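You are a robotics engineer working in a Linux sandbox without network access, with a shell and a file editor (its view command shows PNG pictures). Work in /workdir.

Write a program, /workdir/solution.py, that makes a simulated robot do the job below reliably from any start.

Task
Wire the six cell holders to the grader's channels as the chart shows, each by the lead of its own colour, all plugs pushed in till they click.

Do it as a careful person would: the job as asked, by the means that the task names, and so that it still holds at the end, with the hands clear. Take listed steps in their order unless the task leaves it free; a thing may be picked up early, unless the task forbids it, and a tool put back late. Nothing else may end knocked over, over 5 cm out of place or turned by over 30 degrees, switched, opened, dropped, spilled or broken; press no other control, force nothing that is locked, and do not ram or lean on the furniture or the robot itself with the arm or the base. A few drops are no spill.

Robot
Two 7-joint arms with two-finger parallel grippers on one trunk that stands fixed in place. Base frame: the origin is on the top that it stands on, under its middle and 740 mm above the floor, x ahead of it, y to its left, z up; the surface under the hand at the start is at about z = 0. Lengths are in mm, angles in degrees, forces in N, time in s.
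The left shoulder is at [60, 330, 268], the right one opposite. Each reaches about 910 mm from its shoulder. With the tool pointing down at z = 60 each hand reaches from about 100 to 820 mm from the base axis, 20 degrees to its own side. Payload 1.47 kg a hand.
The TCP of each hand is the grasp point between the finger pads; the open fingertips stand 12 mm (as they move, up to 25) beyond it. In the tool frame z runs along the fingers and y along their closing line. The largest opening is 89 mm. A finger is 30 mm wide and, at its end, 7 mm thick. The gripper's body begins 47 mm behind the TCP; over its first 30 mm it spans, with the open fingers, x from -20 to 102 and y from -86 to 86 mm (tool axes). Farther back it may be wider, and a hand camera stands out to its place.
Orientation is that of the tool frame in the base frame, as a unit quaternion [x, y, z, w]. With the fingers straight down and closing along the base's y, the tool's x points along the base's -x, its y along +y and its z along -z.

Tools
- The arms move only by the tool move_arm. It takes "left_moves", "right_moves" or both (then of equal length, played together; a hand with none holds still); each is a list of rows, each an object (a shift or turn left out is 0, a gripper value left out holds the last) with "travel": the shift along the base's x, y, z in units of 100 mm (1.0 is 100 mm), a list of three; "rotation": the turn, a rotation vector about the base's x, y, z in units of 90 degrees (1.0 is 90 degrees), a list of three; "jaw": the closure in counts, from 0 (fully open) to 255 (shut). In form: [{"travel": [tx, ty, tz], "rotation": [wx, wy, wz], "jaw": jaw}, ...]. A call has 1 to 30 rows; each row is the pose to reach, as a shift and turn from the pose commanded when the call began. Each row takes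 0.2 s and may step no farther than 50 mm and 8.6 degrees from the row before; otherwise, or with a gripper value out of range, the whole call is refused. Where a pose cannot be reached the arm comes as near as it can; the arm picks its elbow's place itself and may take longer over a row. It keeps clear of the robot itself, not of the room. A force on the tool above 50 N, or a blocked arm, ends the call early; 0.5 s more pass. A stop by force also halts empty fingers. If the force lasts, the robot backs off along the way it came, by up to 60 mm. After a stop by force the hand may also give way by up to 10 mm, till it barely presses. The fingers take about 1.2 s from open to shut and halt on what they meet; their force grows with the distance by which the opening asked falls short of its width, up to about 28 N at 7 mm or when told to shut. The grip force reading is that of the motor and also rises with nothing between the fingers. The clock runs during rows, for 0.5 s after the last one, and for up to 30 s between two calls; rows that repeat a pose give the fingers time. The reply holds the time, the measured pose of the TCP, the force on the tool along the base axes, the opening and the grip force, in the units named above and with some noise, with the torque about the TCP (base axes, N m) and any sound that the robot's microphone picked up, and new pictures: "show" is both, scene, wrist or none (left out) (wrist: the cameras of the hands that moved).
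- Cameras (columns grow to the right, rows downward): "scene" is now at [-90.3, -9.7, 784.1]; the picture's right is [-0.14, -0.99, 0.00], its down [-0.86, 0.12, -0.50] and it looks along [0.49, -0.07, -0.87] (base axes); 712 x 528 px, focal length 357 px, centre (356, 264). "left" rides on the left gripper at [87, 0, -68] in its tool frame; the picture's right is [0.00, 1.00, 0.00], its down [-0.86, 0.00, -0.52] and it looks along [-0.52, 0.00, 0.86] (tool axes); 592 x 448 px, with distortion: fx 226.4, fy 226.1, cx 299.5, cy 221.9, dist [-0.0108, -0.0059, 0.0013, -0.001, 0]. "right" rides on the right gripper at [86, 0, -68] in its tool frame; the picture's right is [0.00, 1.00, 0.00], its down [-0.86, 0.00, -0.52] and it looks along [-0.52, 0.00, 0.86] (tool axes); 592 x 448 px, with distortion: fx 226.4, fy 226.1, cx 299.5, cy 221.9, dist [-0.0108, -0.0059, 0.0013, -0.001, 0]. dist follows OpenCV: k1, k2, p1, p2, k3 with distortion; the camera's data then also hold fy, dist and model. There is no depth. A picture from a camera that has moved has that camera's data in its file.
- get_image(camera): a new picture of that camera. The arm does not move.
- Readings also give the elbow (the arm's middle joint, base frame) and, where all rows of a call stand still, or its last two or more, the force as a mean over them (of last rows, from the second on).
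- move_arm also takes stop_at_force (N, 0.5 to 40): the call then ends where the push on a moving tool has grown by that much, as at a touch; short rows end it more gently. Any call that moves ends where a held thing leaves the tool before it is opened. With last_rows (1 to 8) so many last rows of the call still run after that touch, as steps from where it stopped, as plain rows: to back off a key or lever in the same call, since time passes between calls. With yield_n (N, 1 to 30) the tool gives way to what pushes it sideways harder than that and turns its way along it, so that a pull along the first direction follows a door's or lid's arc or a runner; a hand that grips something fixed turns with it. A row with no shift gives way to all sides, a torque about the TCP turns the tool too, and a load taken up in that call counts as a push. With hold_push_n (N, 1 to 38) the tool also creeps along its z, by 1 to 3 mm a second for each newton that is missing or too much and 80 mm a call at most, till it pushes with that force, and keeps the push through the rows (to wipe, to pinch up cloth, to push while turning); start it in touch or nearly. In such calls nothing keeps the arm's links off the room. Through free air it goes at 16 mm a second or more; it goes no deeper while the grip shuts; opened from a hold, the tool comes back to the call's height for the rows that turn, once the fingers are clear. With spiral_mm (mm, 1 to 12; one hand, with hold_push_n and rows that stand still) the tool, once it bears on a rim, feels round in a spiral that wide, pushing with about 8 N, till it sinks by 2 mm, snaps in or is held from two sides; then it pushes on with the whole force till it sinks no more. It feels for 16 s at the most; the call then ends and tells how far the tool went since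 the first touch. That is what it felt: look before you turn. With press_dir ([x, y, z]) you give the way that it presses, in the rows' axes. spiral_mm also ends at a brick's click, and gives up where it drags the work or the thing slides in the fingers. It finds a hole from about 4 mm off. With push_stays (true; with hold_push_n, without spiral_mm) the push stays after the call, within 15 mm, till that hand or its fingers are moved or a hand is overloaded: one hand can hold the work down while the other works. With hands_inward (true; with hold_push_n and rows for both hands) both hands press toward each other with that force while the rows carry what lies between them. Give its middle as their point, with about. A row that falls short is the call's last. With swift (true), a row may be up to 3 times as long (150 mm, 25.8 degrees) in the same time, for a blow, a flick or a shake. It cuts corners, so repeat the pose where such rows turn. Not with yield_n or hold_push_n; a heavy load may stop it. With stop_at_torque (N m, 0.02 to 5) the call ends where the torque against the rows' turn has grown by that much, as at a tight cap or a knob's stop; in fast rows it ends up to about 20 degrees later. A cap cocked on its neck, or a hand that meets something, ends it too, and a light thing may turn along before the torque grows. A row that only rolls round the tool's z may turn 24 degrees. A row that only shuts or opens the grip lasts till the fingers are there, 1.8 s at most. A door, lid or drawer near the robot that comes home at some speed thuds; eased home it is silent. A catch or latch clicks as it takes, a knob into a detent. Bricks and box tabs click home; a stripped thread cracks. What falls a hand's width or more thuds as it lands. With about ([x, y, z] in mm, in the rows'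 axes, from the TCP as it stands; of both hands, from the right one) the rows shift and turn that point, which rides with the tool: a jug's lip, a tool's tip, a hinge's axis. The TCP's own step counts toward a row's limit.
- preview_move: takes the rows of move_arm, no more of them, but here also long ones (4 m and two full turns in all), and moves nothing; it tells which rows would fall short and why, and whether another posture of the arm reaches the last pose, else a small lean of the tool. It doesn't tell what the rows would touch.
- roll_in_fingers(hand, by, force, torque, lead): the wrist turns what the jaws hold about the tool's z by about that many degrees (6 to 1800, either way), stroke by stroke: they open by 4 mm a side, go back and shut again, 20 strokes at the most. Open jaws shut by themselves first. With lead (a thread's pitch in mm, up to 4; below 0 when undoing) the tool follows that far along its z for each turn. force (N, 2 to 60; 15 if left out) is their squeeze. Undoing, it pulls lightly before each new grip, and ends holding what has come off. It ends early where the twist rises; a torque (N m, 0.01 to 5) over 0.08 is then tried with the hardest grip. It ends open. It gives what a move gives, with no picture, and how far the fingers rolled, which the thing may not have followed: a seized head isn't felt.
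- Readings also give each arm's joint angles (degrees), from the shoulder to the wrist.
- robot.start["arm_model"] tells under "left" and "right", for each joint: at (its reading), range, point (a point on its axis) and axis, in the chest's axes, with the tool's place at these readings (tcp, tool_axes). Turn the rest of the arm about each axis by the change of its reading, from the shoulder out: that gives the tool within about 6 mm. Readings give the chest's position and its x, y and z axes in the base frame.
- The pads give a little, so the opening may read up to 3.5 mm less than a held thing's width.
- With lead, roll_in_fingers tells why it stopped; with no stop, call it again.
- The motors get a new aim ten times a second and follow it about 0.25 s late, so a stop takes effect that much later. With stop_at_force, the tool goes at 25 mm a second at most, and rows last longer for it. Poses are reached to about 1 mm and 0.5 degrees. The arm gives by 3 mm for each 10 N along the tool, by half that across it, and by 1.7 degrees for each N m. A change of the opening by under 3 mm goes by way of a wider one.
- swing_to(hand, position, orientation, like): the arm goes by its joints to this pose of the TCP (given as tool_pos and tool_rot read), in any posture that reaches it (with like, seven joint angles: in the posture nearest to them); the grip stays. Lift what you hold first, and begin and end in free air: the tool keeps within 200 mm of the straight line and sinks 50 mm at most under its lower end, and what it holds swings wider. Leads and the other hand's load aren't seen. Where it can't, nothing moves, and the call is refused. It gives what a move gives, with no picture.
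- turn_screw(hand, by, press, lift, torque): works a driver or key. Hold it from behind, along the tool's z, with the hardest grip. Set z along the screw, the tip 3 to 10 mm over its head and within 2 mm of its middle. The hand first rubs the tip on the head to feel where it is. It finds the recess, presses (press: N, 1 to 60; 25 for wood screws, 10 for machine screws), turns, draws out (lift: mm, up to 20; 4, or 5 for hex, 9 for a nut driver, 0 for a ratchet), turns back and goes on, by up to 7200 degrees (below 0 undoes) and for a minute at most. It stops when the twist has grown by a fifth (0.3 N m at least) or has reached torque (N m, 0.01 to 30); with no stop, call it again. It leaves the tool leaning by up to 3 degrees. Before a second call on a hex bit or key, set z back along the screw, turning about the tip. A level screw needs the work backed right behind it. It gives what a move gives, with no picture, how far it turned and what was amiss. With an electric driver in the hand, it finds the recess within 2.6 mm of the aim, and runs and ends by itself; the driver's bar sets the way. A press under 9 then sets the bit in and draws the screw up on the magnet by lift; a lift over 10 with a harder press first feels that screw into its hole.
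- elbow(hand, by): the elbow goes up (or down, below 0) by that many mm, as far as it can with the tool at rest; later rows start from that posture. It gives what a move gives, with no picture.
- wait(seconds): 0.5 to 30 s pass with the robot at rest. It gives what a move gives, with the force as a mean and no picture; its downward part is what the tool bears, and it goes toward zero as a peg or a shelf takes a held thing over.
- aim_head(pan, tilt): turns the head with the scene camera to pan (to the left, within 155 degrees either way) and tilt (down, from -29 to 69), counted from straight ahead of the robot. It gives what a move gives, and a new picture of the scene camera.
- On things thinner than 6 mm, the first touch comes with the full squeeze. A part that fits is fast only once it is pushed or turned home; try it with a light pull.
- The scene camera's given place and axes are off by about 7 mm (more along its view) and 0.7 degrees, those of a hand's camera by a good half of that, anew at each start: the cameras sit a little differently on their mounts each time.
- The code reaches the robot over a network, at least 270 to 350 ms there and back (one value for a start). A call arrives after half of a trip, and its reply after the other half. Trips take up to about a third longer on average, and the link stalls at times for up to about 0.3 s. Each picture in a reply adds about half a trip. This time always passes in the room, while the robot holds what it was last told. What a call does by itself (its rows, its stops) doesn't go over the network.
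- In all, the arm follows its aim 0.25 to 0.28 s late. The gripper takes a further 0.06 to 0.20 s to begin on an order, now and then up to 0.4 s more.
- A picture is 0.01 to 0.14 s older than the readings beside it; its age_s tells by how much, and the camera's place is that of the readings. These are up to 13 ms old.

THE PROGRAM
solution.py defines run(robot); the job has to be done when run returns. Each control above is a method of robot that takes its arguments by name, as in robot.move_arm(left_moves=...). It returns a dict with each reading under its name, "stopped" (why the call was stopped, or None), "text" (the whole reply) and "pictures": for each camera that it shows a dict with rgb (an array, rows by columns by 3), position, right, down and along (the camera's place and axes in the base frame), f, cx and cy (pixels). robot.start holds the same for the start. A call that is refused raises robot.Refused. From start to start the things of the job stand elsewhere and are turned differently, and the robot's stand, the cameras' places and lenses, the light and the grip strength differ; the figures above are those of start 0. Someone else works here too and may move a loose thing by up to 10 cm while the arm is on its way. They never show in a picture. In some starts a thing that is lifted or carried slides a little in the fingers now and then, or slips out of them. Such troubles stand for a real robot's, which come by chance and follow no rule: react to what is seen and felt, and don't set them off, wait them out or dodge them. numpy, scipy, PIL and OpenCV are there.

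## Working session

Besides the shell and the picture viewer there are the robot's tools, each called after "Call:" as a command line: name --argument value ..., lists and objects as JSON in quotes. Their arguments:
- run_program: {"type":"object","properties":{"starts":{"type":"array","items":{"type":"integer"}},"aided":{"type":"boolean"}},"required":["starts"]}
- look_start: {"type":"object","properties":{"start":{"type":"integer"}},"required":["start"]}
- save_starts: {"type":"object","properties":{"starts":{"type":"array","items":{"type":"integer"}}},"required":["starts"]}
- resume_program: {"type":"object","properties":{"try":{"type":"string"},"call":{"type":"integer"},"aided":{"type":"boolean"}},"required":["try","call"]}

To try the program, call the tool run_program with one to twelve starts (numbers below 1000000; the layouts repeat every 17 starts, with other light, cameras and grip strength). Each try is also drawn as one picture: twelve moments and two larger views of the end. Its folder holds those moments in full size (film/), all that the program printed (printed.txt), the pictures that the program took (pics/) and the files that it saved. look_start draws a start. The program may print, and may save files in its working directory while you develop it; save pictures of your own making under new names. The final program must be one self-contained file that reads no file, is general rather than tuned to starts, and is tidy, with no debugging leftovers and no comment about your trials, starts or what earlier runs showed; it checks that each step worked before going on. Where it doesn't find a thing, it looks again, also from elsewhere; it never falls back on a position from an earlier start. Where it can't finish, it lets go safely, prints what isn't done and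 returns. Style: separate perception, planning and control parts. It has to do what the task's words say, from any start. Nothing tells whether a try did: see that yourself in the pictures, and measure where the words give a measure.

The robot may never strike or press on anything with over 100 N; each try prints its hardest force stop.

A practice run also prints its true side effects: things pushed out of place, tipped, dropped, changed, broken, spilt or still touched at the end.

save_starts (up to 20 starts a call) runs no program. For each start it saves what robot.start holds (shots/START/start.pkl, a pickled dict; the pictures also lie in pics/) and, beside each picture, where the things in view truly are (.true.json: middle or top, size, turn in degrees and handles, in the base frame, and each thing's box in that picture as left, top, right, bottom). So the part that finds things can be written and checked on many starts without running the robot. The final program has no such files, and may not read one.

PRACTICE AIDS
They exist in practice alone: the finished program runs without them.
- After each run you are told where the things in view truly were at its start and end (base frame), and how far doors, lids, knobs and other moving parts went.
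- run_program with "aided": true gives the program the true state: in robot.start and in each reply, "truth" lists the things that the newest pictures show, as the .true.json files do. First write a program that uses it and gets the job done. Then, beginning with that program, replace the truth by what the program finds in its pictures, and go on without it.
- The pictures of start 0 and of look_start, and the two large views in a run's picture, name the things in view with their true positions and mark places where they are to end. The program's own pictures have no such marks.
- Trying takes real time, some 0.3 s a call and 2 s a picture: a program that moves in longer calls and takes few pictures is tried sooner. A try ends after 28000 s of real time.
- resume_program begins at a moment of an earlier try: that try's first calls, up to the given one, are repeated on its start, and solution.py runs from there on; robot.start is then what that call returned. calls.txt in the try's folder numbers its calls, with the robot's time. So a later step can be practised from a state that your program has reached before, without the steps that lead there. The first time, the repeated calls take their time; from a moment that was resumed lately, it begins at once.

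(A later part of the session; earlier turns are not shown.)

View /workdir/tmp/a.png

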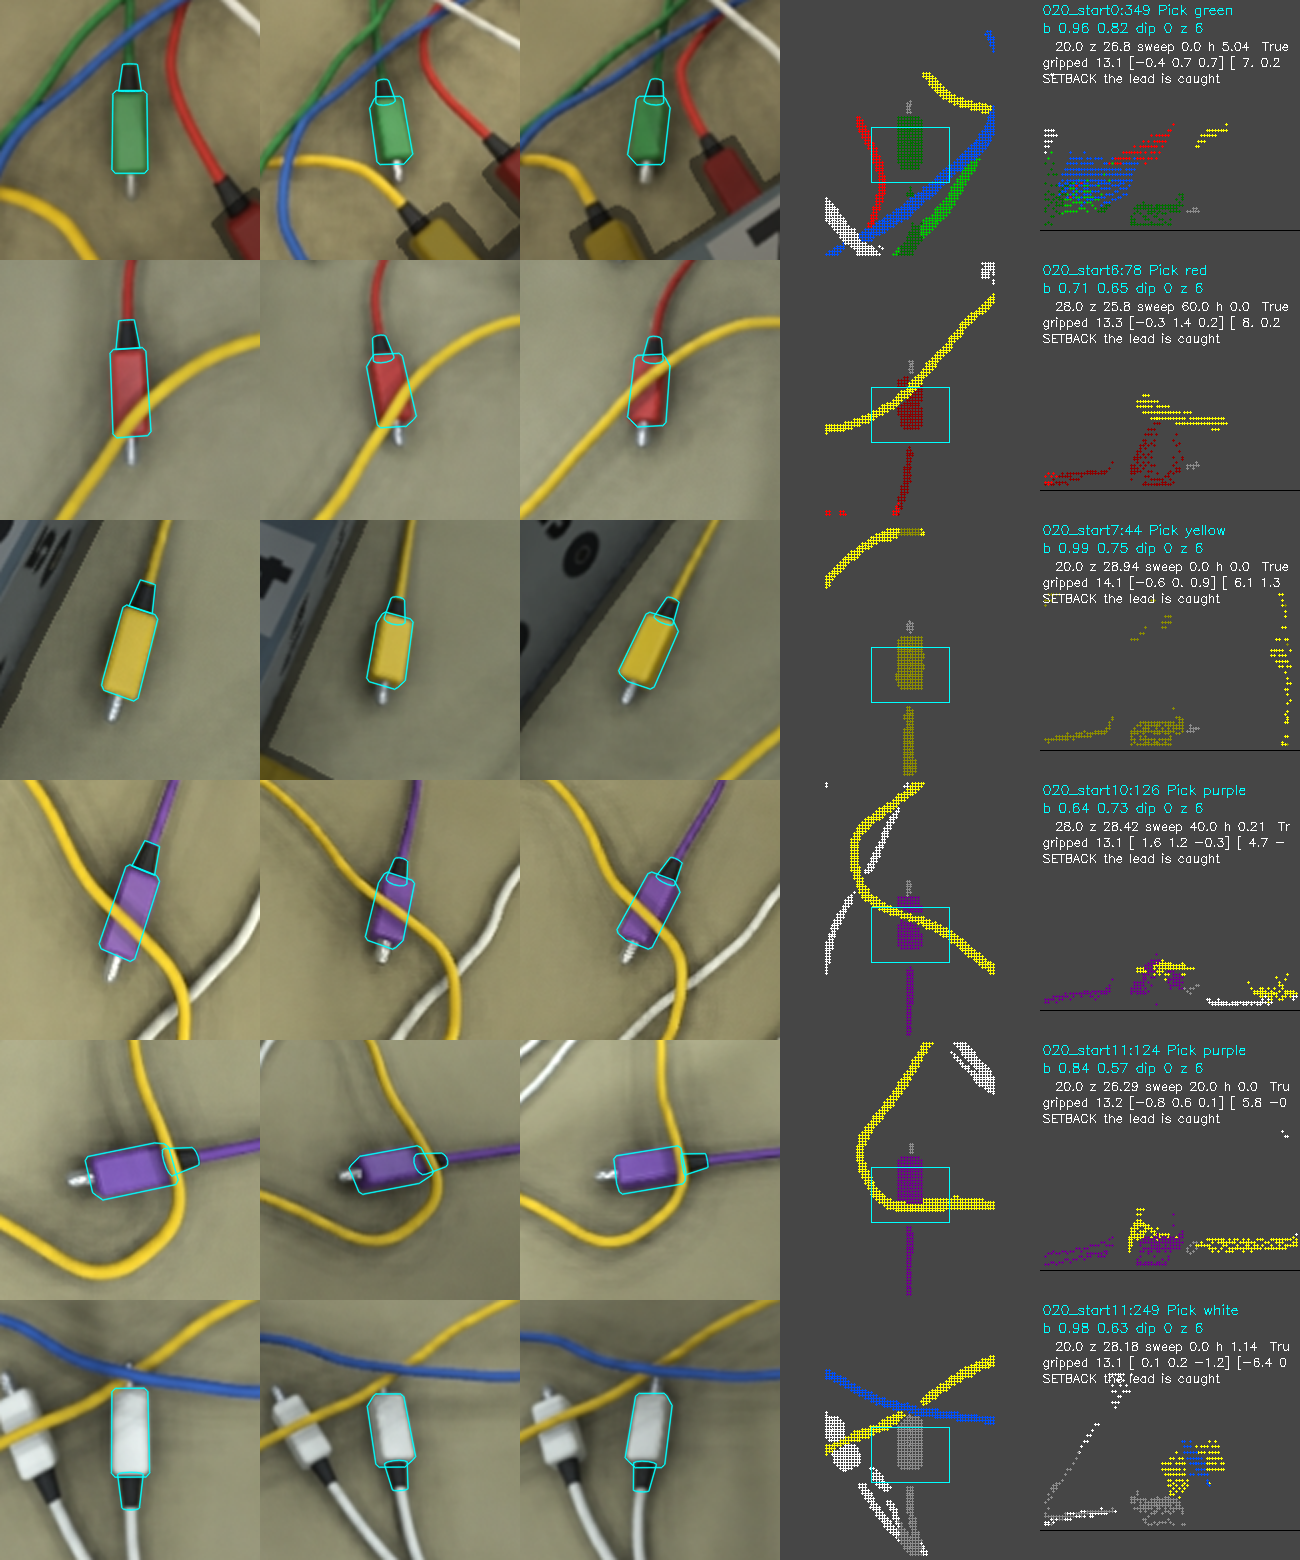

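View /workdir/tmp/b.png

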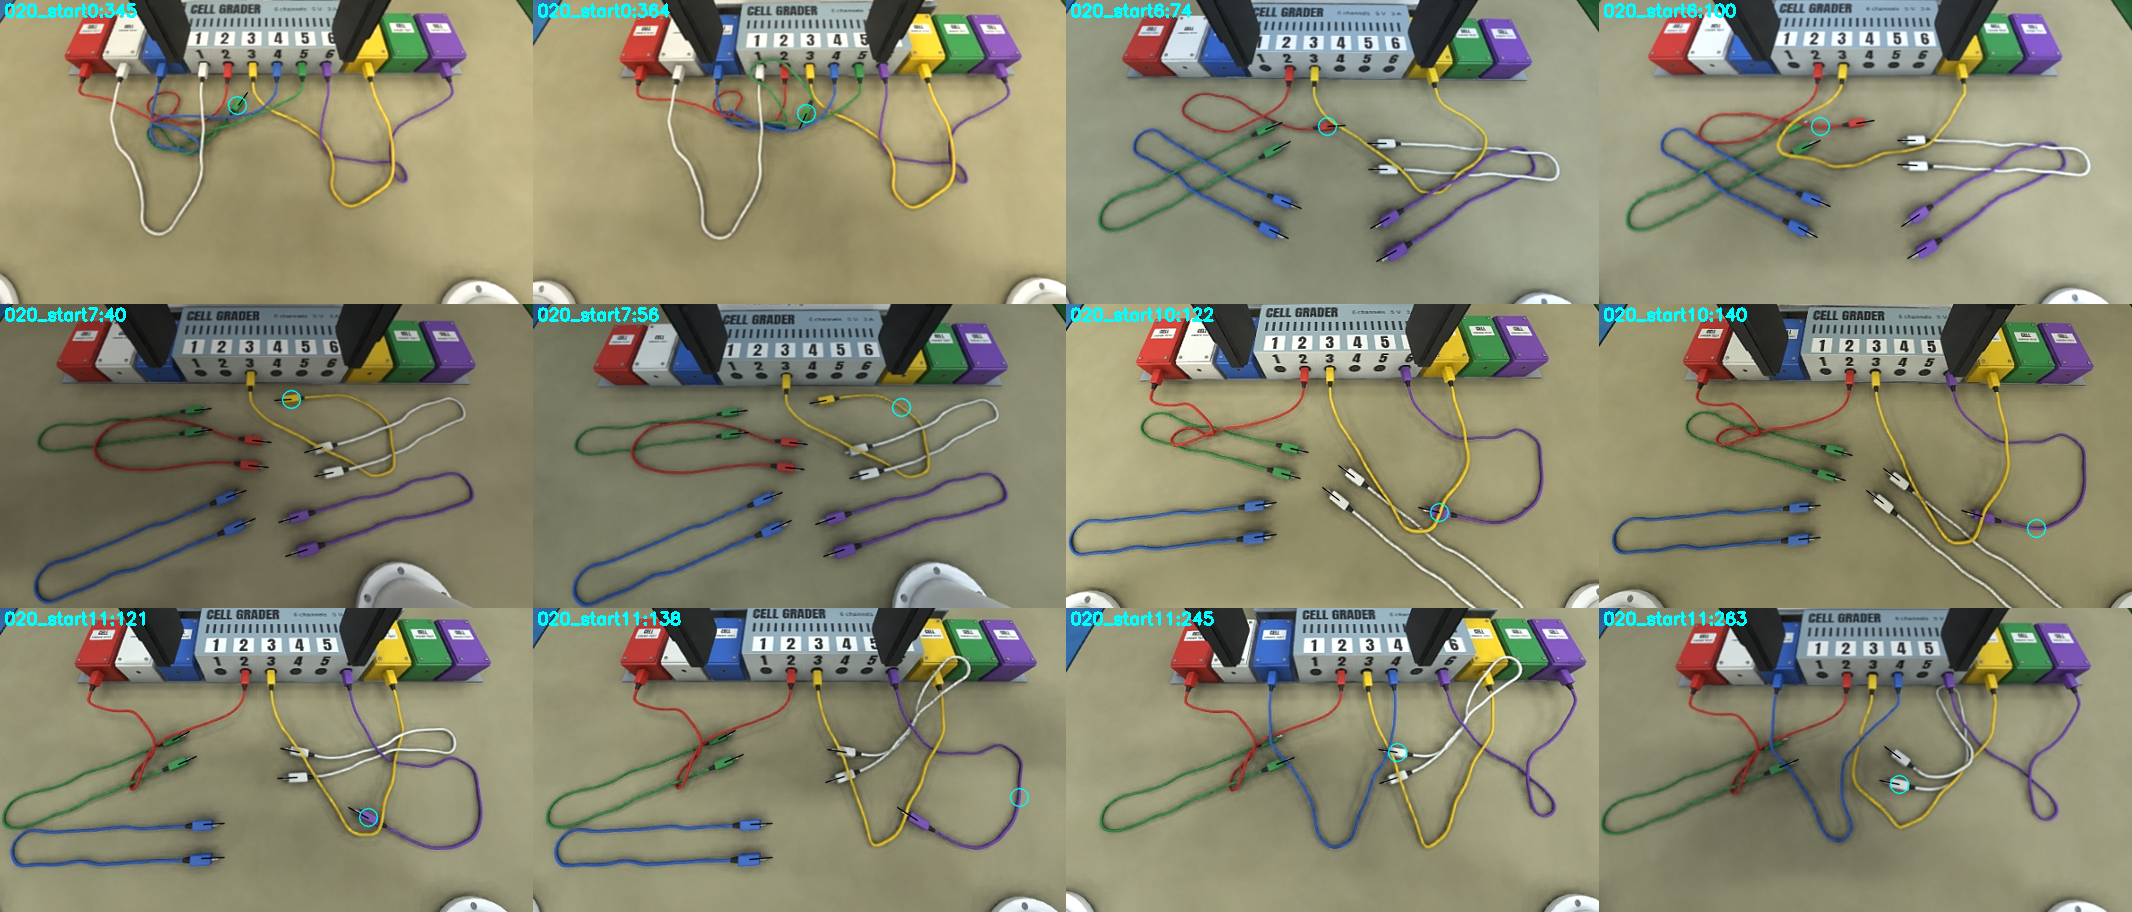

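```bash
cd /workdir && wc -l src/*.py && cat src/a_model.py && cat dev/build.sh dev/wrap.py
```

```text
  179 src/a_model.py
  291 src/b_perception.py
  326 src/c_plugs.py
  406 src/d_planning.py
  186 src/e_control.py
  404 src/f_job.py
 1792 total
"""Wire six cell holders to the channels of a cell grader, as its chart shows.

The parts: what is known of the things and the hands, perception, planning, control, the job.
Lengths are in mm, angles in degrees, forces in N; places are in the base frame unless named
otherwise.
"""
from contextlib import suppress
from dataclasses import dataclass, field, replace
from functools import cache, cached_property
from itertools import product

import cv2
import numpy as np
from scipy.ndimage import maximum_filter1d
from scipy.optimize import least_squares, linear_sum_assignment
from scipy.spatial.transform import Rotation

# ======================================================================================
# The things and the hands
# ======================================================================================

UP = np.array([0.0, 0.0, 1.0])

# The colour of each lead as a multiple of the bench top's (red, green, blue).
TINTS = {
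    "red": (1.33, 0.52, 0.60),
    "yellow": (1.58, 1.45, 0.57),
    "green": (0.57, 1.12, 0.88),
    "blue": (0.55, 0.87, 1.85),
    "purple": (0.86, 0.58, 1.62),
    "white": (1.60, 1.68, 2.10),
}
COLOURS = tuple(TINTS)

# The rail's frame: origin in the middle of its row of sockets, x into them, y left, z up.
SOCKET_HEIGHT = 36.0
SOCKET_Y = np.array([318, 249, 180, 107.5, 64.5, 21.5, -21.5, -64.5, -107.5, -180, -249, -318])
HOLDERS = (0, 1, 2, 9, 10, 11)
CHANNELS = (3, 4, 5, 6, 7, 8)
RAIL_BOXES = (
    ((0, -138, -36), (105, 138, 45)),  # grader
    ((-1, -348, -36), (102, 348, 21)),  # holders
    ((-3, -382, -36), (110, 382, -30)),  # base plate
    ((110, -200, -36), (260, 200, 60)),  # the chart's stand
    ((145, -200, 60), (260, 200, 320)),  # chart
)
CHART_FOOT = np.array([155.0, 0.0, 49.0])
CHART_LEAN = 21.0

FULL_OPENING = 89.0
FINGERS_DOWN = np.diag([-1.0, 1.0, -1.0])


def turn(axis, degrees):
    return Rotation.from_euler(axis, degrees, degrees=True).as_matrix()


def wrapped(degrees):
    return (degrees + 180.0) % 360.0 - 180.0


def direction(heading):
    return turn("z", heading)[:, 0]


def heading_of(way):
    return float(np.degrees(np.arctan2(way[1], way[0])))


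def corners(low, high):
    return np.array(list(product(*zip(low, high))), float)


def ring(x, radius, count=12):
    angles = np.linspace(0, 2 * np.pi, count, endpoint=False)
    return np.c_[np.full(count, x), radius * np.cos(angles), radius * np.sin(angles)]


# A plug's frame: origin in the middle of its square body, x toward the pin.
BODY_HALF = np.array([14.0, 6.5, 6.5])
PIN_TIP, BOOT_END = 24.0, -24.0
PLUG_TOP = corners((-13.0, -5.7, 6.5), (13.0, 5.7, 6.5))[::2]
PLUG_BODY = np.concatenate([corners(-half, half) for half in BODY_HALF - 1.2 * (1 - np.eye(3))])
PLUG_BOOT = np.r_[ring(-14.0, 4.5), ring(BOOT_END, 3.0)]
PLUG_ROOM = corners((-15, -8, -7.5), (15, 8, 8))
CABLE_RADIUS, CABLE_LENGTH = 1.8, 510.0
PLUG_TAIL = np.r_[ring(BOOT_END, CABLE_RADIUS), ring(-32.0, CABLE_RADIUS)]


@dataclass(frozen=True)
class Frame:
    origin: np.ndarray
    axes: np.ndarray

    def to_base(self, points):
        return self.origin + np.asarray(points, float) @ self.axes.T

    def to_local(self, points):
        return (np.asarray(points, float) - self.origin) @ self.axes

    def carrying(self, inner):
        return Frame(self.to_base(inner.origin), self.axes @ inner.axes)

    def holding(self, outer):
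        return Frame(self.to_local(outer.origin), self.axes.T @ outer.axes)

    @property
    def heading(self):
        return heading_of(self.axes[:, 0])

    @property
    def dip(self):
        return float(np.degrees(np.arcsin(-self.axes[2, 0])))


def level_frame(origin, heading):
    return Frame(np.asarray(origin, float), turn("z", heading))


def dipped_frame(origin, heading, dip):
    return Frame(np.asarray(origin, float), turn("z", heading) @ turn("y", dip))


def resting_height(dip):
    """Of a plug's middle above the bench, with its nose dipped so far."""
    outline = np.r_[corners(-BODY_HALF, BODY_HALF), PLUG_BOOT, ring(PIN_TIP, 1.7)]
    return -(outline @ turn("y", dip)[2]).min()


@dataclass
class Rail:
    """The grader and the holders on their base plate."""

    frame: Frame
    holder_colours: dict
    offsets: np.ndarray = field(default_factory=lambda: np.zeros((len(SOCKET_Y), 3)))

    def socket(self, index):
        place = np.array([0.0, SOCKET_Y[index], 0.0]) + self.offsets[index]
        return Frame(self.frame.to_base(place), self.frame.axes)

    def seated_plug(self, index):
        return Frame(self.socket(index).to_base([-BODY_HALF[0], 0, 0]), self.frame.axes)

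    @property
    def bench_z(self):
        return self.frame.origin[2] - SOCKET_HEIGHT

    def solids(self):
        return [self.frame.to_base(corners(*box)) for box in RAIL_BOXES]


def fingertip_depth(opening):
    """How far the fingertips stand beyond the TCP; the fingers swing on links."""
    return 24.6 - (opening / 2 - 7.0) ** 2 / 110.0


def hand_parts(opening):
    """The corners of the hand's convex parts in the tool frame."""
    pad, tip = opening / 2, fingertip_depth(opening)
    link = min(pad + 52, 86.0)
    finger = [
        corners((-15, pad, tip - 10), (15, pad + 7, tip)),
        corners((-15, pad, tip - 43), (15, pad + 14, tip - 10)),
        np.r_[corners((-17, pad, tip - 50), (17, pad + 16, tip - 40)),
              corners((-15, 10, -56), (15, 30, -54))],
        np.r_[corners((-9, pad + 5, tip - 52), (9, pad + 15, tip - 42)),
              corners((-9, link - 12, -52 - pad / 2), (9, link, -38 - pad / 2))],
    ]
    return finger + [part * [1, -1, 1] for part in finger] + [
        np.r_[corners((-21, -54, -49), (21, 54, -47)), corners((-38, -54, -150), (38, 54, -110))],
        corners((-58, -17, -123), (-33, 17, -80)),
    ]


CAMERA_HOUSING = corners((73, -17, -102), (112, 17, -62))
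ARM_FOOT = ((-60, -60, -280), (60, 60, 60))  # about its shoulder
HEAD_POST = ((-90, -55, 0), (50, 55, 800))

#!/bin/sh
# build.sh [extra.py]: development build of solution.py
cd /workdir
cat src/[a-z]_*.py $1 dev/wrap.py > solution.py && python -c "import ast;ast.parse(open('solution.py').read())" && wc -l solution.py


# ---------------- development wrapper ----------------
import pickle as _pickle, time as _time, traceback as _tb
np.set_printoptions(precision=1, suppress=True, linewidth=220, legacy='1.25')
_CALLS = []
_LOG = open('log.txt', 'w')
MOST_ROUNDS = globals().get('DEV_ROUNDS', 26)
def log(*a):
    print('[%d]' % len(_CALLS), *[round(x, 2) if isinstance(x, (float, np.floating)) else x for x in a], flush=True, file=_LOG)
def _strip(r):
    r = dict(r)
    r['pictures'] = {k: {a: b for a, b in v.items() if a != 'rgb'} for k, v in r.get('pictures', {}).items()}
    return r
class _Tap:
    def __init__(s, robot):
        s.r = robot; s.start = robot.start; s.Refused = robot.Refused
    def __getattr__(s, name):
        def f(**kw):
            r = getattr(s.r, name)(**kw)
            _CALLS.append((name, kw, _strip(r)))
            if r.get('heard') and 'hold_push_n' not in kw: log('HEARD', r['heard'])
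            if r.get('stopped') and 'hold_push_n' not in kw: log('STOPPED', r['stopped'])
            return r
        return f
_run = globals().get('dev_run', run)
def run(robot):
    t = _time.time()
    try:
        _run(_Tap(robot))
    except Exception:
        print(_tb.format_exc())
    finally:
        _pickle.dump((_strip(robot.start), _CALLS), open('log.pkl', 'wb'))
        print('real', round(_time.time() - t), 'cpu', round(_time.process_time()), 'calls', len(_CALLS), 'clock', _CALLS[-1][2].get('clock') if _CALLS else 0)
```

```bash
cd /workdir && cat src/d_planning.py
```

```text
# ======================================================================================
# Planning
# ======================================================================================

SIDES = {"left": 1, "right": -1}
CAMERA_IN_TOOL = np.array([87.0, 0.0, -68.0])
WRIST_IN_TOOL = np.array([0.0, 0.0, -240.0])
REACH = 700.0  # of the wrist from the shoulder
NEAREST = 185.0  # of the TCP to the axis of its arm's foot
NEAREST_TO_OTHER = 135.0
WRIST_TURN = (16.0, 318.0)  # of the hand from the line of its arm, outward
CRUISE_HEIGHT = 130.0
CARRY_HEIGHT = 100.0
HOVER = 50.0
ROLLS = (7, -7, 12, -12, 16, -16, 19, -19, 22, -22, 25, -25, 28, -28, 32, -32)
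WIDE_OPENING, NARROW_OPENING, CABLE_OPENING = 28.0, 20.0, 16.0
LOW_TIPS, HIGH_TIPS = 1.8, 4.4  # above the bench; the high ones clear a cable that lies on it
CLOSE_VIEWS = (((15, 0, 190), -8), ((-65, 55, 190), 0), ((-65, -55, 190), 0))  # camera, pitch
CLOSE_SHIFTS = ((0, 0), (0, 45), (0, -45), (-45, 0), (-30, 90), (-30, -90), (-90, 0))
GRIP_BEHIND_MIDDLE = 6.5
STAGING_DISTANCE = 100.0
DEEPEST_HOLD = 27.0  # of the plug's axis beyond the TCP


def tool_pose(position, yaw=0.0, pitch=0.0, roll=0.0):
    """With all angles 0 the fingers point down and the camera looks ahead."""
    lean = Rotation.from_euler("ZYX", [yaw, -pitch, roll], degrees=True).as_matrix()
    return Frame(np.asarray(position, float), lean @ FINGERS_DOWN)


def viewpoint(camera, yaw=0.0, pitch=0.0):
    """The tool pose that puts the hand's camera at a place."""
    axes = tool_pose(camera, yaw, pitch).axes
    return Frame(np.asarray(camera, float) - axes @ CAMERA_IN_TOOL, axes)


def moved(pose, shift):
    return Frame(pose.origin + shift, pose.axes)


def backed(pose, distance):
    """Drawn back along the fingers."""
    return moved(pose, -distance * pose.axes[:, 2])


def at_height(pose, height):
    return Frame(np.r_[pose.origin[:2], height], pose.axes)


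def parking_pose(side):
    return tool_pose([290, 470 * SIDES[side], 320], 60 * SIDES[side])


def ready_pose(side):
    return tool_pose([290, 150 * SIDES[side], 280], 20 * SIDES[side])


def calibration_poses(rail, side):
    """Views of the sockets from several sides; the first allows for a roughly known rail."""
    sign = SIDES[side]
    views = (((-190, 0, 165), 0, 10), ((-135, 40, 110), 0, 0), ((-180, 65, 85), 5, 28),
             ((-110, -75, 150), 55, 0), ((-120, 40, 165), 25, -14), ((-130, 170, 110), 30, 5))
    return [viewpoint(rail.frame.to_base(np.multiply(camera, [1, sign, 1])),
                      rail.frame.heading + sign * yaw, pitch) for camera, yaw, pitch in views]


def overview_pose(rail, side, y, height=330):
    y = SIDES[side] * np.clip(SIDES[side] * y, -150, 240)
    return viewpoint([max(rail.frame.origin[0] - 205, 195), y, height], pitch=-7)


def inspection_pose(rail, indices):
    """The camera straight above the boots of these sockets' plugs."""
    camera = rail.frame.to_base([-30, SOCKET_Y[indices].mean(), 145])
    return viewpoint(camera, rail.frame.heading + 180, -12)


def pose_for(plug_frame, hold):
    """The tool pose that brings a plug, held so in the tool frame, to a frame."""
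    axes = plug_frame.axes @ hold.axes.T
    return Frame(plug_frame.origin - axes @ hold.origin, axes)


def square_axes(backward):
    """The axes of a plug that lies square in the fingers, in the tool frame."""
    return FINGERS_DOWN @ turn("z", 180 * backward)


def squared(hold):
    return Frame(hold.origin, square_axes(hold.axes[0, 0] > 0))


@cache
def hand_points(opening):
    return np.concatenate([edge_points(part, 7) for part in hand_parts(opening) + [CAMERA_HOUSING]])


@dataclass(frozen=True)
class Arm:
    """Where an arm can hold its hand."""

    side: str
    shoulder: Frame

    def azimuth(self, pose):
        return heading_of(pose.origin - self.shoulder.origin)

    def radius(self, pose):
        return np.linalg.norm((pose.origin - self.shoulder.origin)[:2])

    def angles(self, pose):
        """Yaw, pitch and roll; the yaw is counted the way that this arm's wrist can turn."""
        yaw, tilt, roll = Rotation.from_matrix(pose.axes @ FINGERS_DOWN).as_euler("ZYX", degrees=True)
        middle = self.azimuth(pose) + 150.0 * SIDES[self.side]
        return np.array([middle + wrapped(yaw - middle), -tilt, roll])

    def stretch(self, pose):
        return np.linalg.norm(pose.to_base(WRIST_IN_TOOL) - self.shoulder.origin)

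    def wrist_turn(self, pose):
        return SIDES[self.side] * (self.angles(pose)[0] - self.azimuth(pose))

    def reaches(self, pose, spare=0.0):
        return (self.radius(pose) > NEAREST + spare and self.stretch(pose) < REACH - spare
                and WRIST_TURN[0] < self.wrist_turn(pose) < WRIST_TURN[1])

    def reaching(self, point, yaw):
        """A pose at a point, as near to upright with this yaw as the arm allows; or None."""
        sign, azimuth = SIDES[self.side], heading_of(point - self.shoulder.origin)
        wrist_turn = np.clip(sign * (yaw - azimuth), WRIST_TURN[0] + 20, WRIST_TURN[1] - 20)
        upright = tool_pose(point, azimuth + sign * wrist_turn)
        for tilt in range(0, 46, 5):
            lean = Rotation.from_rotvec(tilt * direction(azimuth - 90), degrees=True)
            pose = Frame(upright.origin, lean.as_matrix() @ upright.axes)
            if self.stretch(pose) < REACH - 40:
                return pose if self.radius(pose) > NEAREST else None
        return None

    def posture(self, pose):
        """Rough joint angles that hold a pose with the elbow up and a little outward."""
        inward = -SIDES[self.side] * self.azimuth(pose)
        return [inward + 25.0, -30.0, -25.0, 130.0, -10.0, 80.0, self.wrist_turn(pose) - 180.0]


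@dataclass
class Grasp:
    """The fingers come down so far off the pose, and slide to it; that sweeps cables away."""

    arm: Arm
    pose: Frame
    hold: Frame
    opening: float
    cost: float
    sweep: np.ndarray = field(default_factory=lambda: np.zeros(3))
    hindrance: float = 0.0

    @property
    def entry(self):
        return moved(self.pose, self.sweep)

    def among(self, cables):
        """The grasp with the length of cable that the fingers would meet on their way down.

        What comes between the pads counts most; under the tips a cable is only pushed down.
        """
        x, y, z = self.entry.to_local(cables).T
        reached = ramp(fingertip_depth(self.opening) - z + CABLE_RADIUS, 0.3, 2.5) * (np.abs(x) < 16)
        weights = np.interp(np.abs(y) - self.opening / 2, (0, 2, 7.5, 9), (1, 0.25, 0.25, 0))
        length = (reached * weights).sum() * CLOUD_STEP ** 2 / (2.5 * CABLE_RADIUS)
        return replace(self, hindrance=length, cost=self.cost + 12 * length)


@dataclass
class Pick:
    """Take a plug to a socket; unless direct, only to where it can be gripped for that."""

    target: Plug
    grasp: Grasp
    socket: int
    direct: bool
    cost: float


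@dataclass
class Draw:
    """Take a lead by its cable, draw its end out from where it lies and lay it in the open."""

    target: Spot
    grasp: Grasp
    cost: float


@dataclass
class Sockets:
    """The sockets of one lead."""

    open: list
    filled: list


@dataclass
class Obstacles:
    """The frames of plugs, and points of cables."""

    seated: list
    loose: list
    cables: np.ndarray = field(default_factory=NO_CABLES.copy)


class Planner:
    """Chooses grasps and places that the arms can reach without touching anything else."""

    def __init__(self, rail, arms):
        self.rail, self.arms = rail, arms

    def clearance(self, pose, opening, plugs):
        """The least distance from the hand to the fixed things and to plugs at these frames."""
        points = pose.to_base(hand_points(round(opening)))
        boxes = [(self.rail.frame, *box) for box in RAIL_BOXES]
        boxes += [(arm.shoulder, *ARM_FOOT) for arm in self.arms]
        boxes += [(level_frame([0, 0, 0], 0), *HEAD_POST)]
        boxes += [(frame, (BOOT_END, -6.5, -6.5), (PIN_TIP - 4, 6.5, 6.5)) for frame in plugs
                  if np.linalg.norm(frame.origin - pose.origin) < 110]
        return min(np.linalg.norm(np.maximum(np.maximum(low - local, local - high), 0), axis=1).min()
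                   for frame, low, high in boxes for local in [frame.to_local(points)])

    def within_reach(self, arm, pose):
        return arm.reaches(pose) and min(other.radius(pose) for other in self.arms) > NEAREST_TO_OTHER

    def has_room(self, grasp, obstacles):
        poses = [backed(grasp.entry, distance) for distance in (0, 15, 30)]
        poses += [grasp.pose] * bool(grasp.sweep.any())
        return self.within_reach(grasp.arm, grasp.entry) and all(
            self.clearance(pose, grasp.opening, obstacles.seated + obstacles.loose) > 1.5
            for pose in poses)

    def close_looks(self, arm, point, yaw):
        """Poses that show a place of the bench from three sides, with about this yaw."""
        hidden_from = max(-self.rail.frame.to_local(point)[0] - 30, 0)
        for shift, twist in product(CLOSE_SHIFTS, sorted(range(-180, 180, 20), key=abs)):
            around = level_frame(np.r_[point[:2], self.rail.bench_z], yaw + twist)
            poses = [viewpoint(around.to_base(np.add(camera, [*shift, 0])), around.heading, pitch)
                     for camera, pitch in CLOSE_VIEWS]
            if all(self.rail.frame.to_local(pose.to_base(CAMERA_IN_TOOL))[0] < hidden_from
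                   and self.within_reach(arm, pose) and self.clearance(pose, FULL_OPENING, []) > 12
                   for pose in poses):
                return poses
        return None

    def rank(self, plugs, sockets):
        """Which lead comes early: one that lies near the rail and near its own sockets, since
        its slack will come to lie there, and on whatever is still loose."""
        if not plugs:
            return 0.0
        middle = np.mean([self.rail.socket(index).origin for index in sockets.open], 0)
        distance = min(-self.rail.frame.to_local(plug.frame.origin)[0] for plug in plugs)
        bight = np.mean([plug.frame.to_base([-250, 0, 0]) for plug in plugs], 0)
        return 2 * min(distance, 130) + 0.5 * np.linalg.norm(bight - middle)

    # ---- plugs ----

    def grasp_at(self, arm, frame, backward, roll, opening, tip_gap):
        """The fingers astride the plug's body, their tips so far above its lower face."""
        rolled = frame.axes @ turn("x", roll)
        raised = BODY_HALF[2] * (np.cos(np.radians(roll)) + abs(np.sin(np.radians(roll))) - 1)
        frame = Frame(frame.origin + 0.8 * raised * UP, rolled)
        height = fingertip_depth(opening) + tip_gap - BODY_HALF[2]
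        pose = Frame(frame.to_base([-GRIP_BEHIND_MIDDLE, 0, height]), rolled @ square_axes(backward).T)
        lowest = pose.to_base(hand_points(round(opening)))[:, 2].min()
        pose = backed(pose, max(self.rail.bench_z + tip_gap - lowest, 0) / rolled[2, 2])
        cost = 3 * abs(roll) + 5 * backward + 8 * (opening < WIDE_OPENING) + 3 * tip_gap
        return Grasp(arm, pose, pose.holding(frame), opening, cost)

    def plug_grasp(self, arm, frame, backward, obstacles):
        """The best grasp that has room, or None."""
        upright = [self.grasp_at(arm, frame, backward, 0, opening, tip_gap) for opening, tip_gap
                   in product((WIDE_OPENING, NARROW_OPENING), (LOW_TIPS, HIGH_TIPS))]
        if not self.within_reach(arm, upright[0].pose):
            return None
        rolled = [self.grasp_at(arm, frame, backward, roll, NARROW_OPENING, LOW_TIPS * (abs(roll) < 10))
                  for roll in ROLLS]
        swept = [replace(grasp, sweep=length * direction(frame.heading), cost=grasp.cost + 35 + 0.5 * length)
                 for grasp, length in product(upright, range(5, 61, 5)) if len(obstacles.cables)]
        grasps = sorted((grasp.among(obstacles.cables) for grasp in upright + rolled + swept),
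                        key=lambda grasp: grasp.cost)
        return next((grasp for grasp in grasps
                     if grasp.hold.origin[2] < DEEPEST_HOLD and self.has_room(grasp, obstacles)), None)

    def awkwardness(self, arm, pose):
        """A cost for being stretched out or near the foot of either arm."""
        apart = min(arm.radius(pose) for arm in self.arms)
        return 0.3 * max(arm.stretch(pose) - 600, 0) + 0.6 * max(NEAREST + 60 - apart, 0)

    def picks(self, plug, sockets, obstacles, arms=None):
        """The ways to bring a plug to one of these sockets; both arms reach the channels."""
        for arm, backward in product(arms or self.arms, (False, True)):
            grasp = self.plug_grasp(arm, plug.frame, backward, obstacles)
            for socket in sockets if grasp else ():
                pose = pose_for(self.rail.seated_plug(socket), grasp.hold)
                swing = abs(arm.angles(pose)[0] - arm.angles(grasp.pose)[0])
                direct = arm.reaches(pose)
                cost = (grasp.cost + 0.15 * swing + 100 * (not direct) + 60 * (socket in HOLDERS)
                        + self.awkwardness(arm, pose) + self.awkwardness(arm, grasp.pose))
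                if swing < 200 or len(sockets) > 1:
                    yield Pick(plug, grasp, socket, direct, cost)

    def goes_straight(self, frame, sockets, obstacles):
        """Whether a plug at this frame could be gripped well for one of these sockets."""
        return any(pick.direct and pick.grasp.opening == WIDE_OPENING
                   for pick in self.picks(Plug("", frame), sockets, obstacles))

    def staging_frame(self, socket):
        return moved(self.rail.socket(socket), -STAGING_DISTANCE * self.rail.frame.axes[:, 0])

    def staging_pose(self, socket, hold):
        return at_height(pose_for(self.staging_frame(socket), squared(hold)), CARRY_HEIGHT)

    def insertion_pose(self, socket, hold, obstacles):
        """The tool's pose with the plug home, or None if the plug sits too badly for that.

        A slightly tipped plug straightens itself in the socket; only the rest is made up for.
        """
        level = squared(hold).axes
        tip = Rotation.from_matrix(level.T @ hold.axes).as_rotvec(degrees=True)[1]
        axes = level @ turn("y", tip - np.clip(tip, -6, 4))
        straightened = Frame(hold.to_base([PIN_TIP, 0, 0]) - PIN_TIP * axes[:, 0], axes)
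        pose = pose_for(self.rail.seated_plug(socket), straightened)
        fits = abs(tip) < 25 and hold.origin[2] < DEEPEST_HOLD
        return pose if fits and self.clearance(pose, 13, obstacles.seated) > 0.5 else None

    def pressing_grasp(self, socket):
        """A grasp of the plug that sits in a socket."""
        grasps = []
        for arm, backward in product(self.arms, (False, True)):
            axes = square_axes(backward)
            hold = Frame(axes @ [GRIP_BEHIND_MIDDLE + 1, 0, -20], axes)
            pose = pose_for(self.rail.seated_plug(socket), hold)
            cost = arm.stretch(pose) + 10 * backward + 1000 * (not arm.reaches(pose))
            grasps.append(Grasp(arm, pose, hold, WIDE_OPENING, cost))
        return min(grasps, key=lambda grasp: grasp.cost)

    # ---- cables ----

    def cable_grasp(self, arm, spot, backward):
        """The fingers astride a cable; the hold tells where its plug lies once it is laid out."""
        tips = max(spot.frame.origin[2] - 6, self.rail.bench_z - 0.5)
        pose = Frame(np.r_[spot.frame.origin[:2], tips + fingertip_depth(CABLE_OPENING)],
                     spot.frame.axes @ square_axes(backward).T)
        axes = square_axes(backward)
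        hold = Frame(axes @ [0.9 * spot.along, 0, BODY_HALF[2] - fingertip_depth(CABLE_OPENING)], axes)
        return Grasp(arm, pose, hold, CABLE_OPENING, 5 * backward + self.awkwardness(arm, pose))

    def draw(self, pieces, along, obstacles, arms=None):
        """The best way to take a cable about so far from its plug, or None.

        pieces holds spots, each with the points of the other cables about it.
        """
        draws = [Draw(spot, grasp, grasp.cost + 500 * spot.clutter + 0.6 * abs(spot.along - along))
                 for (spot, cables), arm, backward in product(pieces, arms or self.arms, (False, True))
                 for grasp in [self.cable_grasp(arm, spot, backward).among(cables)]]
        return next((draw for draw in sorted(draws, key=lambda draw: draw.cost)
                     if self.has_room(draw.grasp, obstacles)), None)

    def leashed(self, pose, sockets, along):
        """A pose, brought as near to a lead's seated end as a grip so far from the loose one needs."""
        for index in sockets.filled:
            span = pose.origin - self.rail.socket(index).origin
            leash = 0.85 * (CABLE_LENGTH - along)
            level = np.sqrt(max(leash ** 2 - span[2] ** 2, 50.0 ** 2))
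            pose = moved(pose, -span * [1, 1, 0] * max(1 - level / np.linalg.norm(span[:2]), 0))
        return pose

    def drawing_way(self, draw, goal, sockets):
        """Up till the plug hangs free, across, and down on an arc that keeps its cable taut."""
        along, hold = draw.target.along, draw.grasp.hold
        ahead = goal.to_base(hold.origin * [1, 1, 0]) - goal.origin
        height = goal.origin[2] + along + 50
        arc = [moved(goal, ahead * (1 - np.sin(angle)) + (0.85 * along * np.cos(angle) + 10) * UP)
               for angle in np.radians([0, 30, 60, 90])]
        way = [at_height(draw.grasp.pose, CARRY_HEIGHT), at_height(draw.grasp.pose, height),
               at_height(arc[0], height), *arc]
        return [self.leashed(pose, sockets, along) for pose in way]

    def resting_pose(self, arm, hold, near, sockets, obstacles, crowding):
        """The tool pose that lays a held plug on a free place of the bench, not far from where
        it is now, from where it can go straight to one of its sockets; None if there is none."""
        frames = [self.rail.frame.carrying(level_frame([-distance, y, BODY_HALF[2] - SOCKET_HEIGHT], heading))
                  for distance, y, heading in product(range(90, 311, 20), range(-480, 481, 20),
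                                                      range(0, 360, 45))]
        along = abs(hold.origin[0])
        landings = np.array([frame.origin + along * UP for frame in frames])
        hands = np.array([pose_for(frame, hold).origin for frame in frames])
        costs = np.linalg.norm((hands - near.origin)[:, :2], axis=1) + 6000 * crowding(frames)
        for index, places in product(sockets.filled, (landings, hands)):
            span = np.linalg.norm(places - self.rail.socket(index).origin, axis=1)
            costs += 6 * np.maximum(span - 0.8 * (CABLE_LENGTH - along), 0)
        for index in np.argsort(costs)[:500]:
            pose = pose_for(frames[index], hold)
            if (arm.reaches(pose, spare=20) and self.awkwardness(arm, pose) < 25
                    and abs(arm.angles(pose)[0] - arm.angles(near)[0]) < 150
                    and self.clearance(pose, WIDE_OPENING, obstacles.seated + obstacles.loose) > 8
                    and self.goes_straight(frames[index], sockets.open, obstacles)):
                return pose
        return None
```

```bash
cd /workdir && cat src/e_control.py
```

```text
# ======================================================================================
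# Control
# ======================================================================================

SAFE_PULL = 3.5  # well under what draws a plug from its socket


class Setback(Exception):
    """A step did not work; the job goes on from a new look at the bench."""


class Snag(Setback):
    """A cable holds back what the hand carries."""


class OutOfReach(Setback):
    """This arm cannot do the step, though the other one may."""


class GiveUp(Exception):
    """The job cannot go on."""


class Rig:
    """The robot, its newest readings and the sounds that have not been dealt with yet."""

    def __init__(self, robot):
        self.robot = robot
        self.readings = dict(robot.start)
        self.sounds = []

    def call(self, control, **arguments):
        reply = getattr(self.robot, control)(**arguments)
        self.readings.update(reply)
        if reply.get("heard"):
            self.sounds.append(str(reply["heard"]))
        return reply

    def heard(self, sound):
        """Whether this sound has come since it was last asked for."""
        others = [text.replace(sound, "") for text in self.sounds]
        came, self.sounds = others != self.sounds, [text for text in others if text]
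        return came

    def arm(self, side):
        start = self.robot.start
        chest = Frame(np.array(start["chest position"]), np.array(start["chest axes"]).T)
        return Arm(side, chest.carrying(level_frame(start["arm_model"][side]["point"][0], 0)))


class Hand:
    """One arm with its gripper and camera. Moves are reckoned from the measured pose."""

    def __init__(self, rig, side):
        self.rig, self.side = rig, side
        self.arm = rig.arm(side)
        self.mount = np.zeros(6)

    def reading(self, name):
        return self.rig.readings[f"{self.side}_{name}"]

    @property
    def pose(self):
        return Frame(np.array(self.reading("tool_pos"), float),
                     Rotation.from_quat(self.reading("tool_rot")).as_matrix())

    @property
    def opening(self):
        return float(self.reading("width"))

    def solids(self):
        return [self.pose.to_base(part) for part in hand_parts(self.opening)]

    def send(self, rows, **options):
        return self.rig.call("move_arm", **{f"{self.side}_moves": rows}, **options)

    def row(self, start, pose, opening):
        twist = Rotation.from_matrix(pose.axes @ start.axes.T).as_rotvec(degrees=True)
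        row = {"travel": ((pose.origin - start.origin) / 100).tolist(),
               "rotation": (twist / 90).tolist()}
        if opening is not None:
            row["jaw"] = jaw_counts(opening)
        return row

    def steps(self, poses, stride):
        """Poses along straight lines through the given ones, each within a row of the last."""
        states = [np.r_[pose.origin, self.arm.angles(pose)] for pose in (self.pose, *poses)]
        for start, end in zip(states, states[1:]):
            change = end - start
            count = int(max(np.linalg.norm(change[:3]) / stride, np.abs(change[3:]).sum() / 7.0)) + 1
            for state in np.linspace(start, end, count + 1)[1:]:
                yield tool_pose(state[:3], *state[3:])

    def miss(self, pose):
        """The distance to a pose, counting a degree as three millimetres."""
        twist = Rotation.from_matrix(pose.axes @ self.pose.axes.T).magnitude()
        return max(np.linalg.norm(pose.origin - self.pose.origin), 3 * np.degrees(twist))

    def move(self, *poses, opening=None, stride=45.0, show="none", **options):
        """Go through the poses, till something stops the arm; returns the last reply."""
        steps = list(self.steps(poses, stride)) + [poses[-1]] * (show != "none")
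        for batch in np.array_split(np.arange(len(steps)), len(steps) // 24 + 1):
            start = self.pose
            reply = self.send([self.row(start, steps[i], opening) for i in batch],
                              show=show if batch[-1] == len(steps) - 1 else "none", **options)
            if reply["stopped"] or self.miss(steps[batch[-1]]) > 4.5:
                break
        return reply

    def settle(self, pose, tolerance):
        """Correct what the last move left over; tells whether the pose was reached."""
        for _ in range(2):
            if np.linalg.norm(pose.origin - self.pose.origin) < tolerance:
                break
            self.move(pose, stride=15.0)
        return self.miss(pose) < 3.5

    def way_to(self, pose, height):
        """The corners of a way to a pose that keeps at least at this height on its way across."""
        rise = [at_height(self.pose, height)] if self.pose.origin[2] < height - 5 else []
        over = [at_height(pose, height)] if pose.origin[2] < height - 5 else []
        return [*rise, *over, pose]

    def rise(self, height):
        """Go up; where the robot itself is in the way, slant toward the open middle."""
        middle = np.array([330.0, 100.0 * SIDES[self.side], 0.0])
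        for slant in (0.0, 0.2, 0.4):
            if self.pose.origin[2] < height - 20:
                self.move(at_height(moved(self.pose, slant * (middle - self.pose.origin)), height),
                          stride=30)

    def travel(self, pose, height=CRUISE_HEIGHT, **options):
        """Go to a pose with empty fingers, which change their opening only once they are up."""
        for attempt in range(2):
            self.rise(height)
            if attempt:
                self.move(ready_pose(self.side))
                self.straighten(tolerance=15)
            reply = self.move(*self.way_to(pose, height), **options)
            if self.miss(pose) < 8:
                return reply
        raise OutOfReach(f"the {self.side} arm cannot get there")

    def straighten(self, tolerance=55):
        """High above the bench, bring the arm back to its usual posture if it has left that."""
        like = self.arm.posture(self.pose)
        if self.pose.origin[2] > 230 and np.abs(np.subtract(self.reading("joint angles"), like)).max() > tolerance:
            log("straighten", np.array(self.reading("joint angles")), np.array(like))
            with suppress(self.rig.robot.Refused):
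                self.rig.call("swing_to", hand=self.side, position=self.reading("tool_pos"),
                              orientation=self.reading("tool_rot"), like=like)
            log("straightened", np.array(self.reading("joint angles")))

    def carry(self, pose):
        """Move slowly and stop where a cable pulls; tells whether the pose was reached."""
        for _ in range(4):
            reply = self.move(pose, stride=25, stop_at_force=SAFE_PULL)
            if (reply["stopped"] or np.linalg.norm(self.reading("force")) > 2.5) and self.pull() > 2:
                return False
            if self.miss(pose) < 5:
                return True
        return False

    def pull(self):
        self.send([{}] * 4)
        log("pull", self.reading("mean force"))
        return np.linalg.norm(self.reading("mean force"))

    def picture_from(self, pose, **options):
        return self.travel(pose, show="wrist", **options)["pictures"].get(self.side) or self.picture()

    def picture(self):
        return self.send([{}], show="wrist")["pictures"][self.side]

    def set_fingers(self, opening):
        self.send([{"jaw": jaw_counts(opening)}])

    def push(self, way, force, spiral):
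        """Press along a way with a force, feeling for a hole in a spiral that wide."""
        self.send([{}] * 15, hold_push_n=force, press_dir=way.tolist(), spiral_mm=spiral)


def jaw_counts(opening):
    return int(round(255 * (1 - opening / FULL_OPENING)))
```

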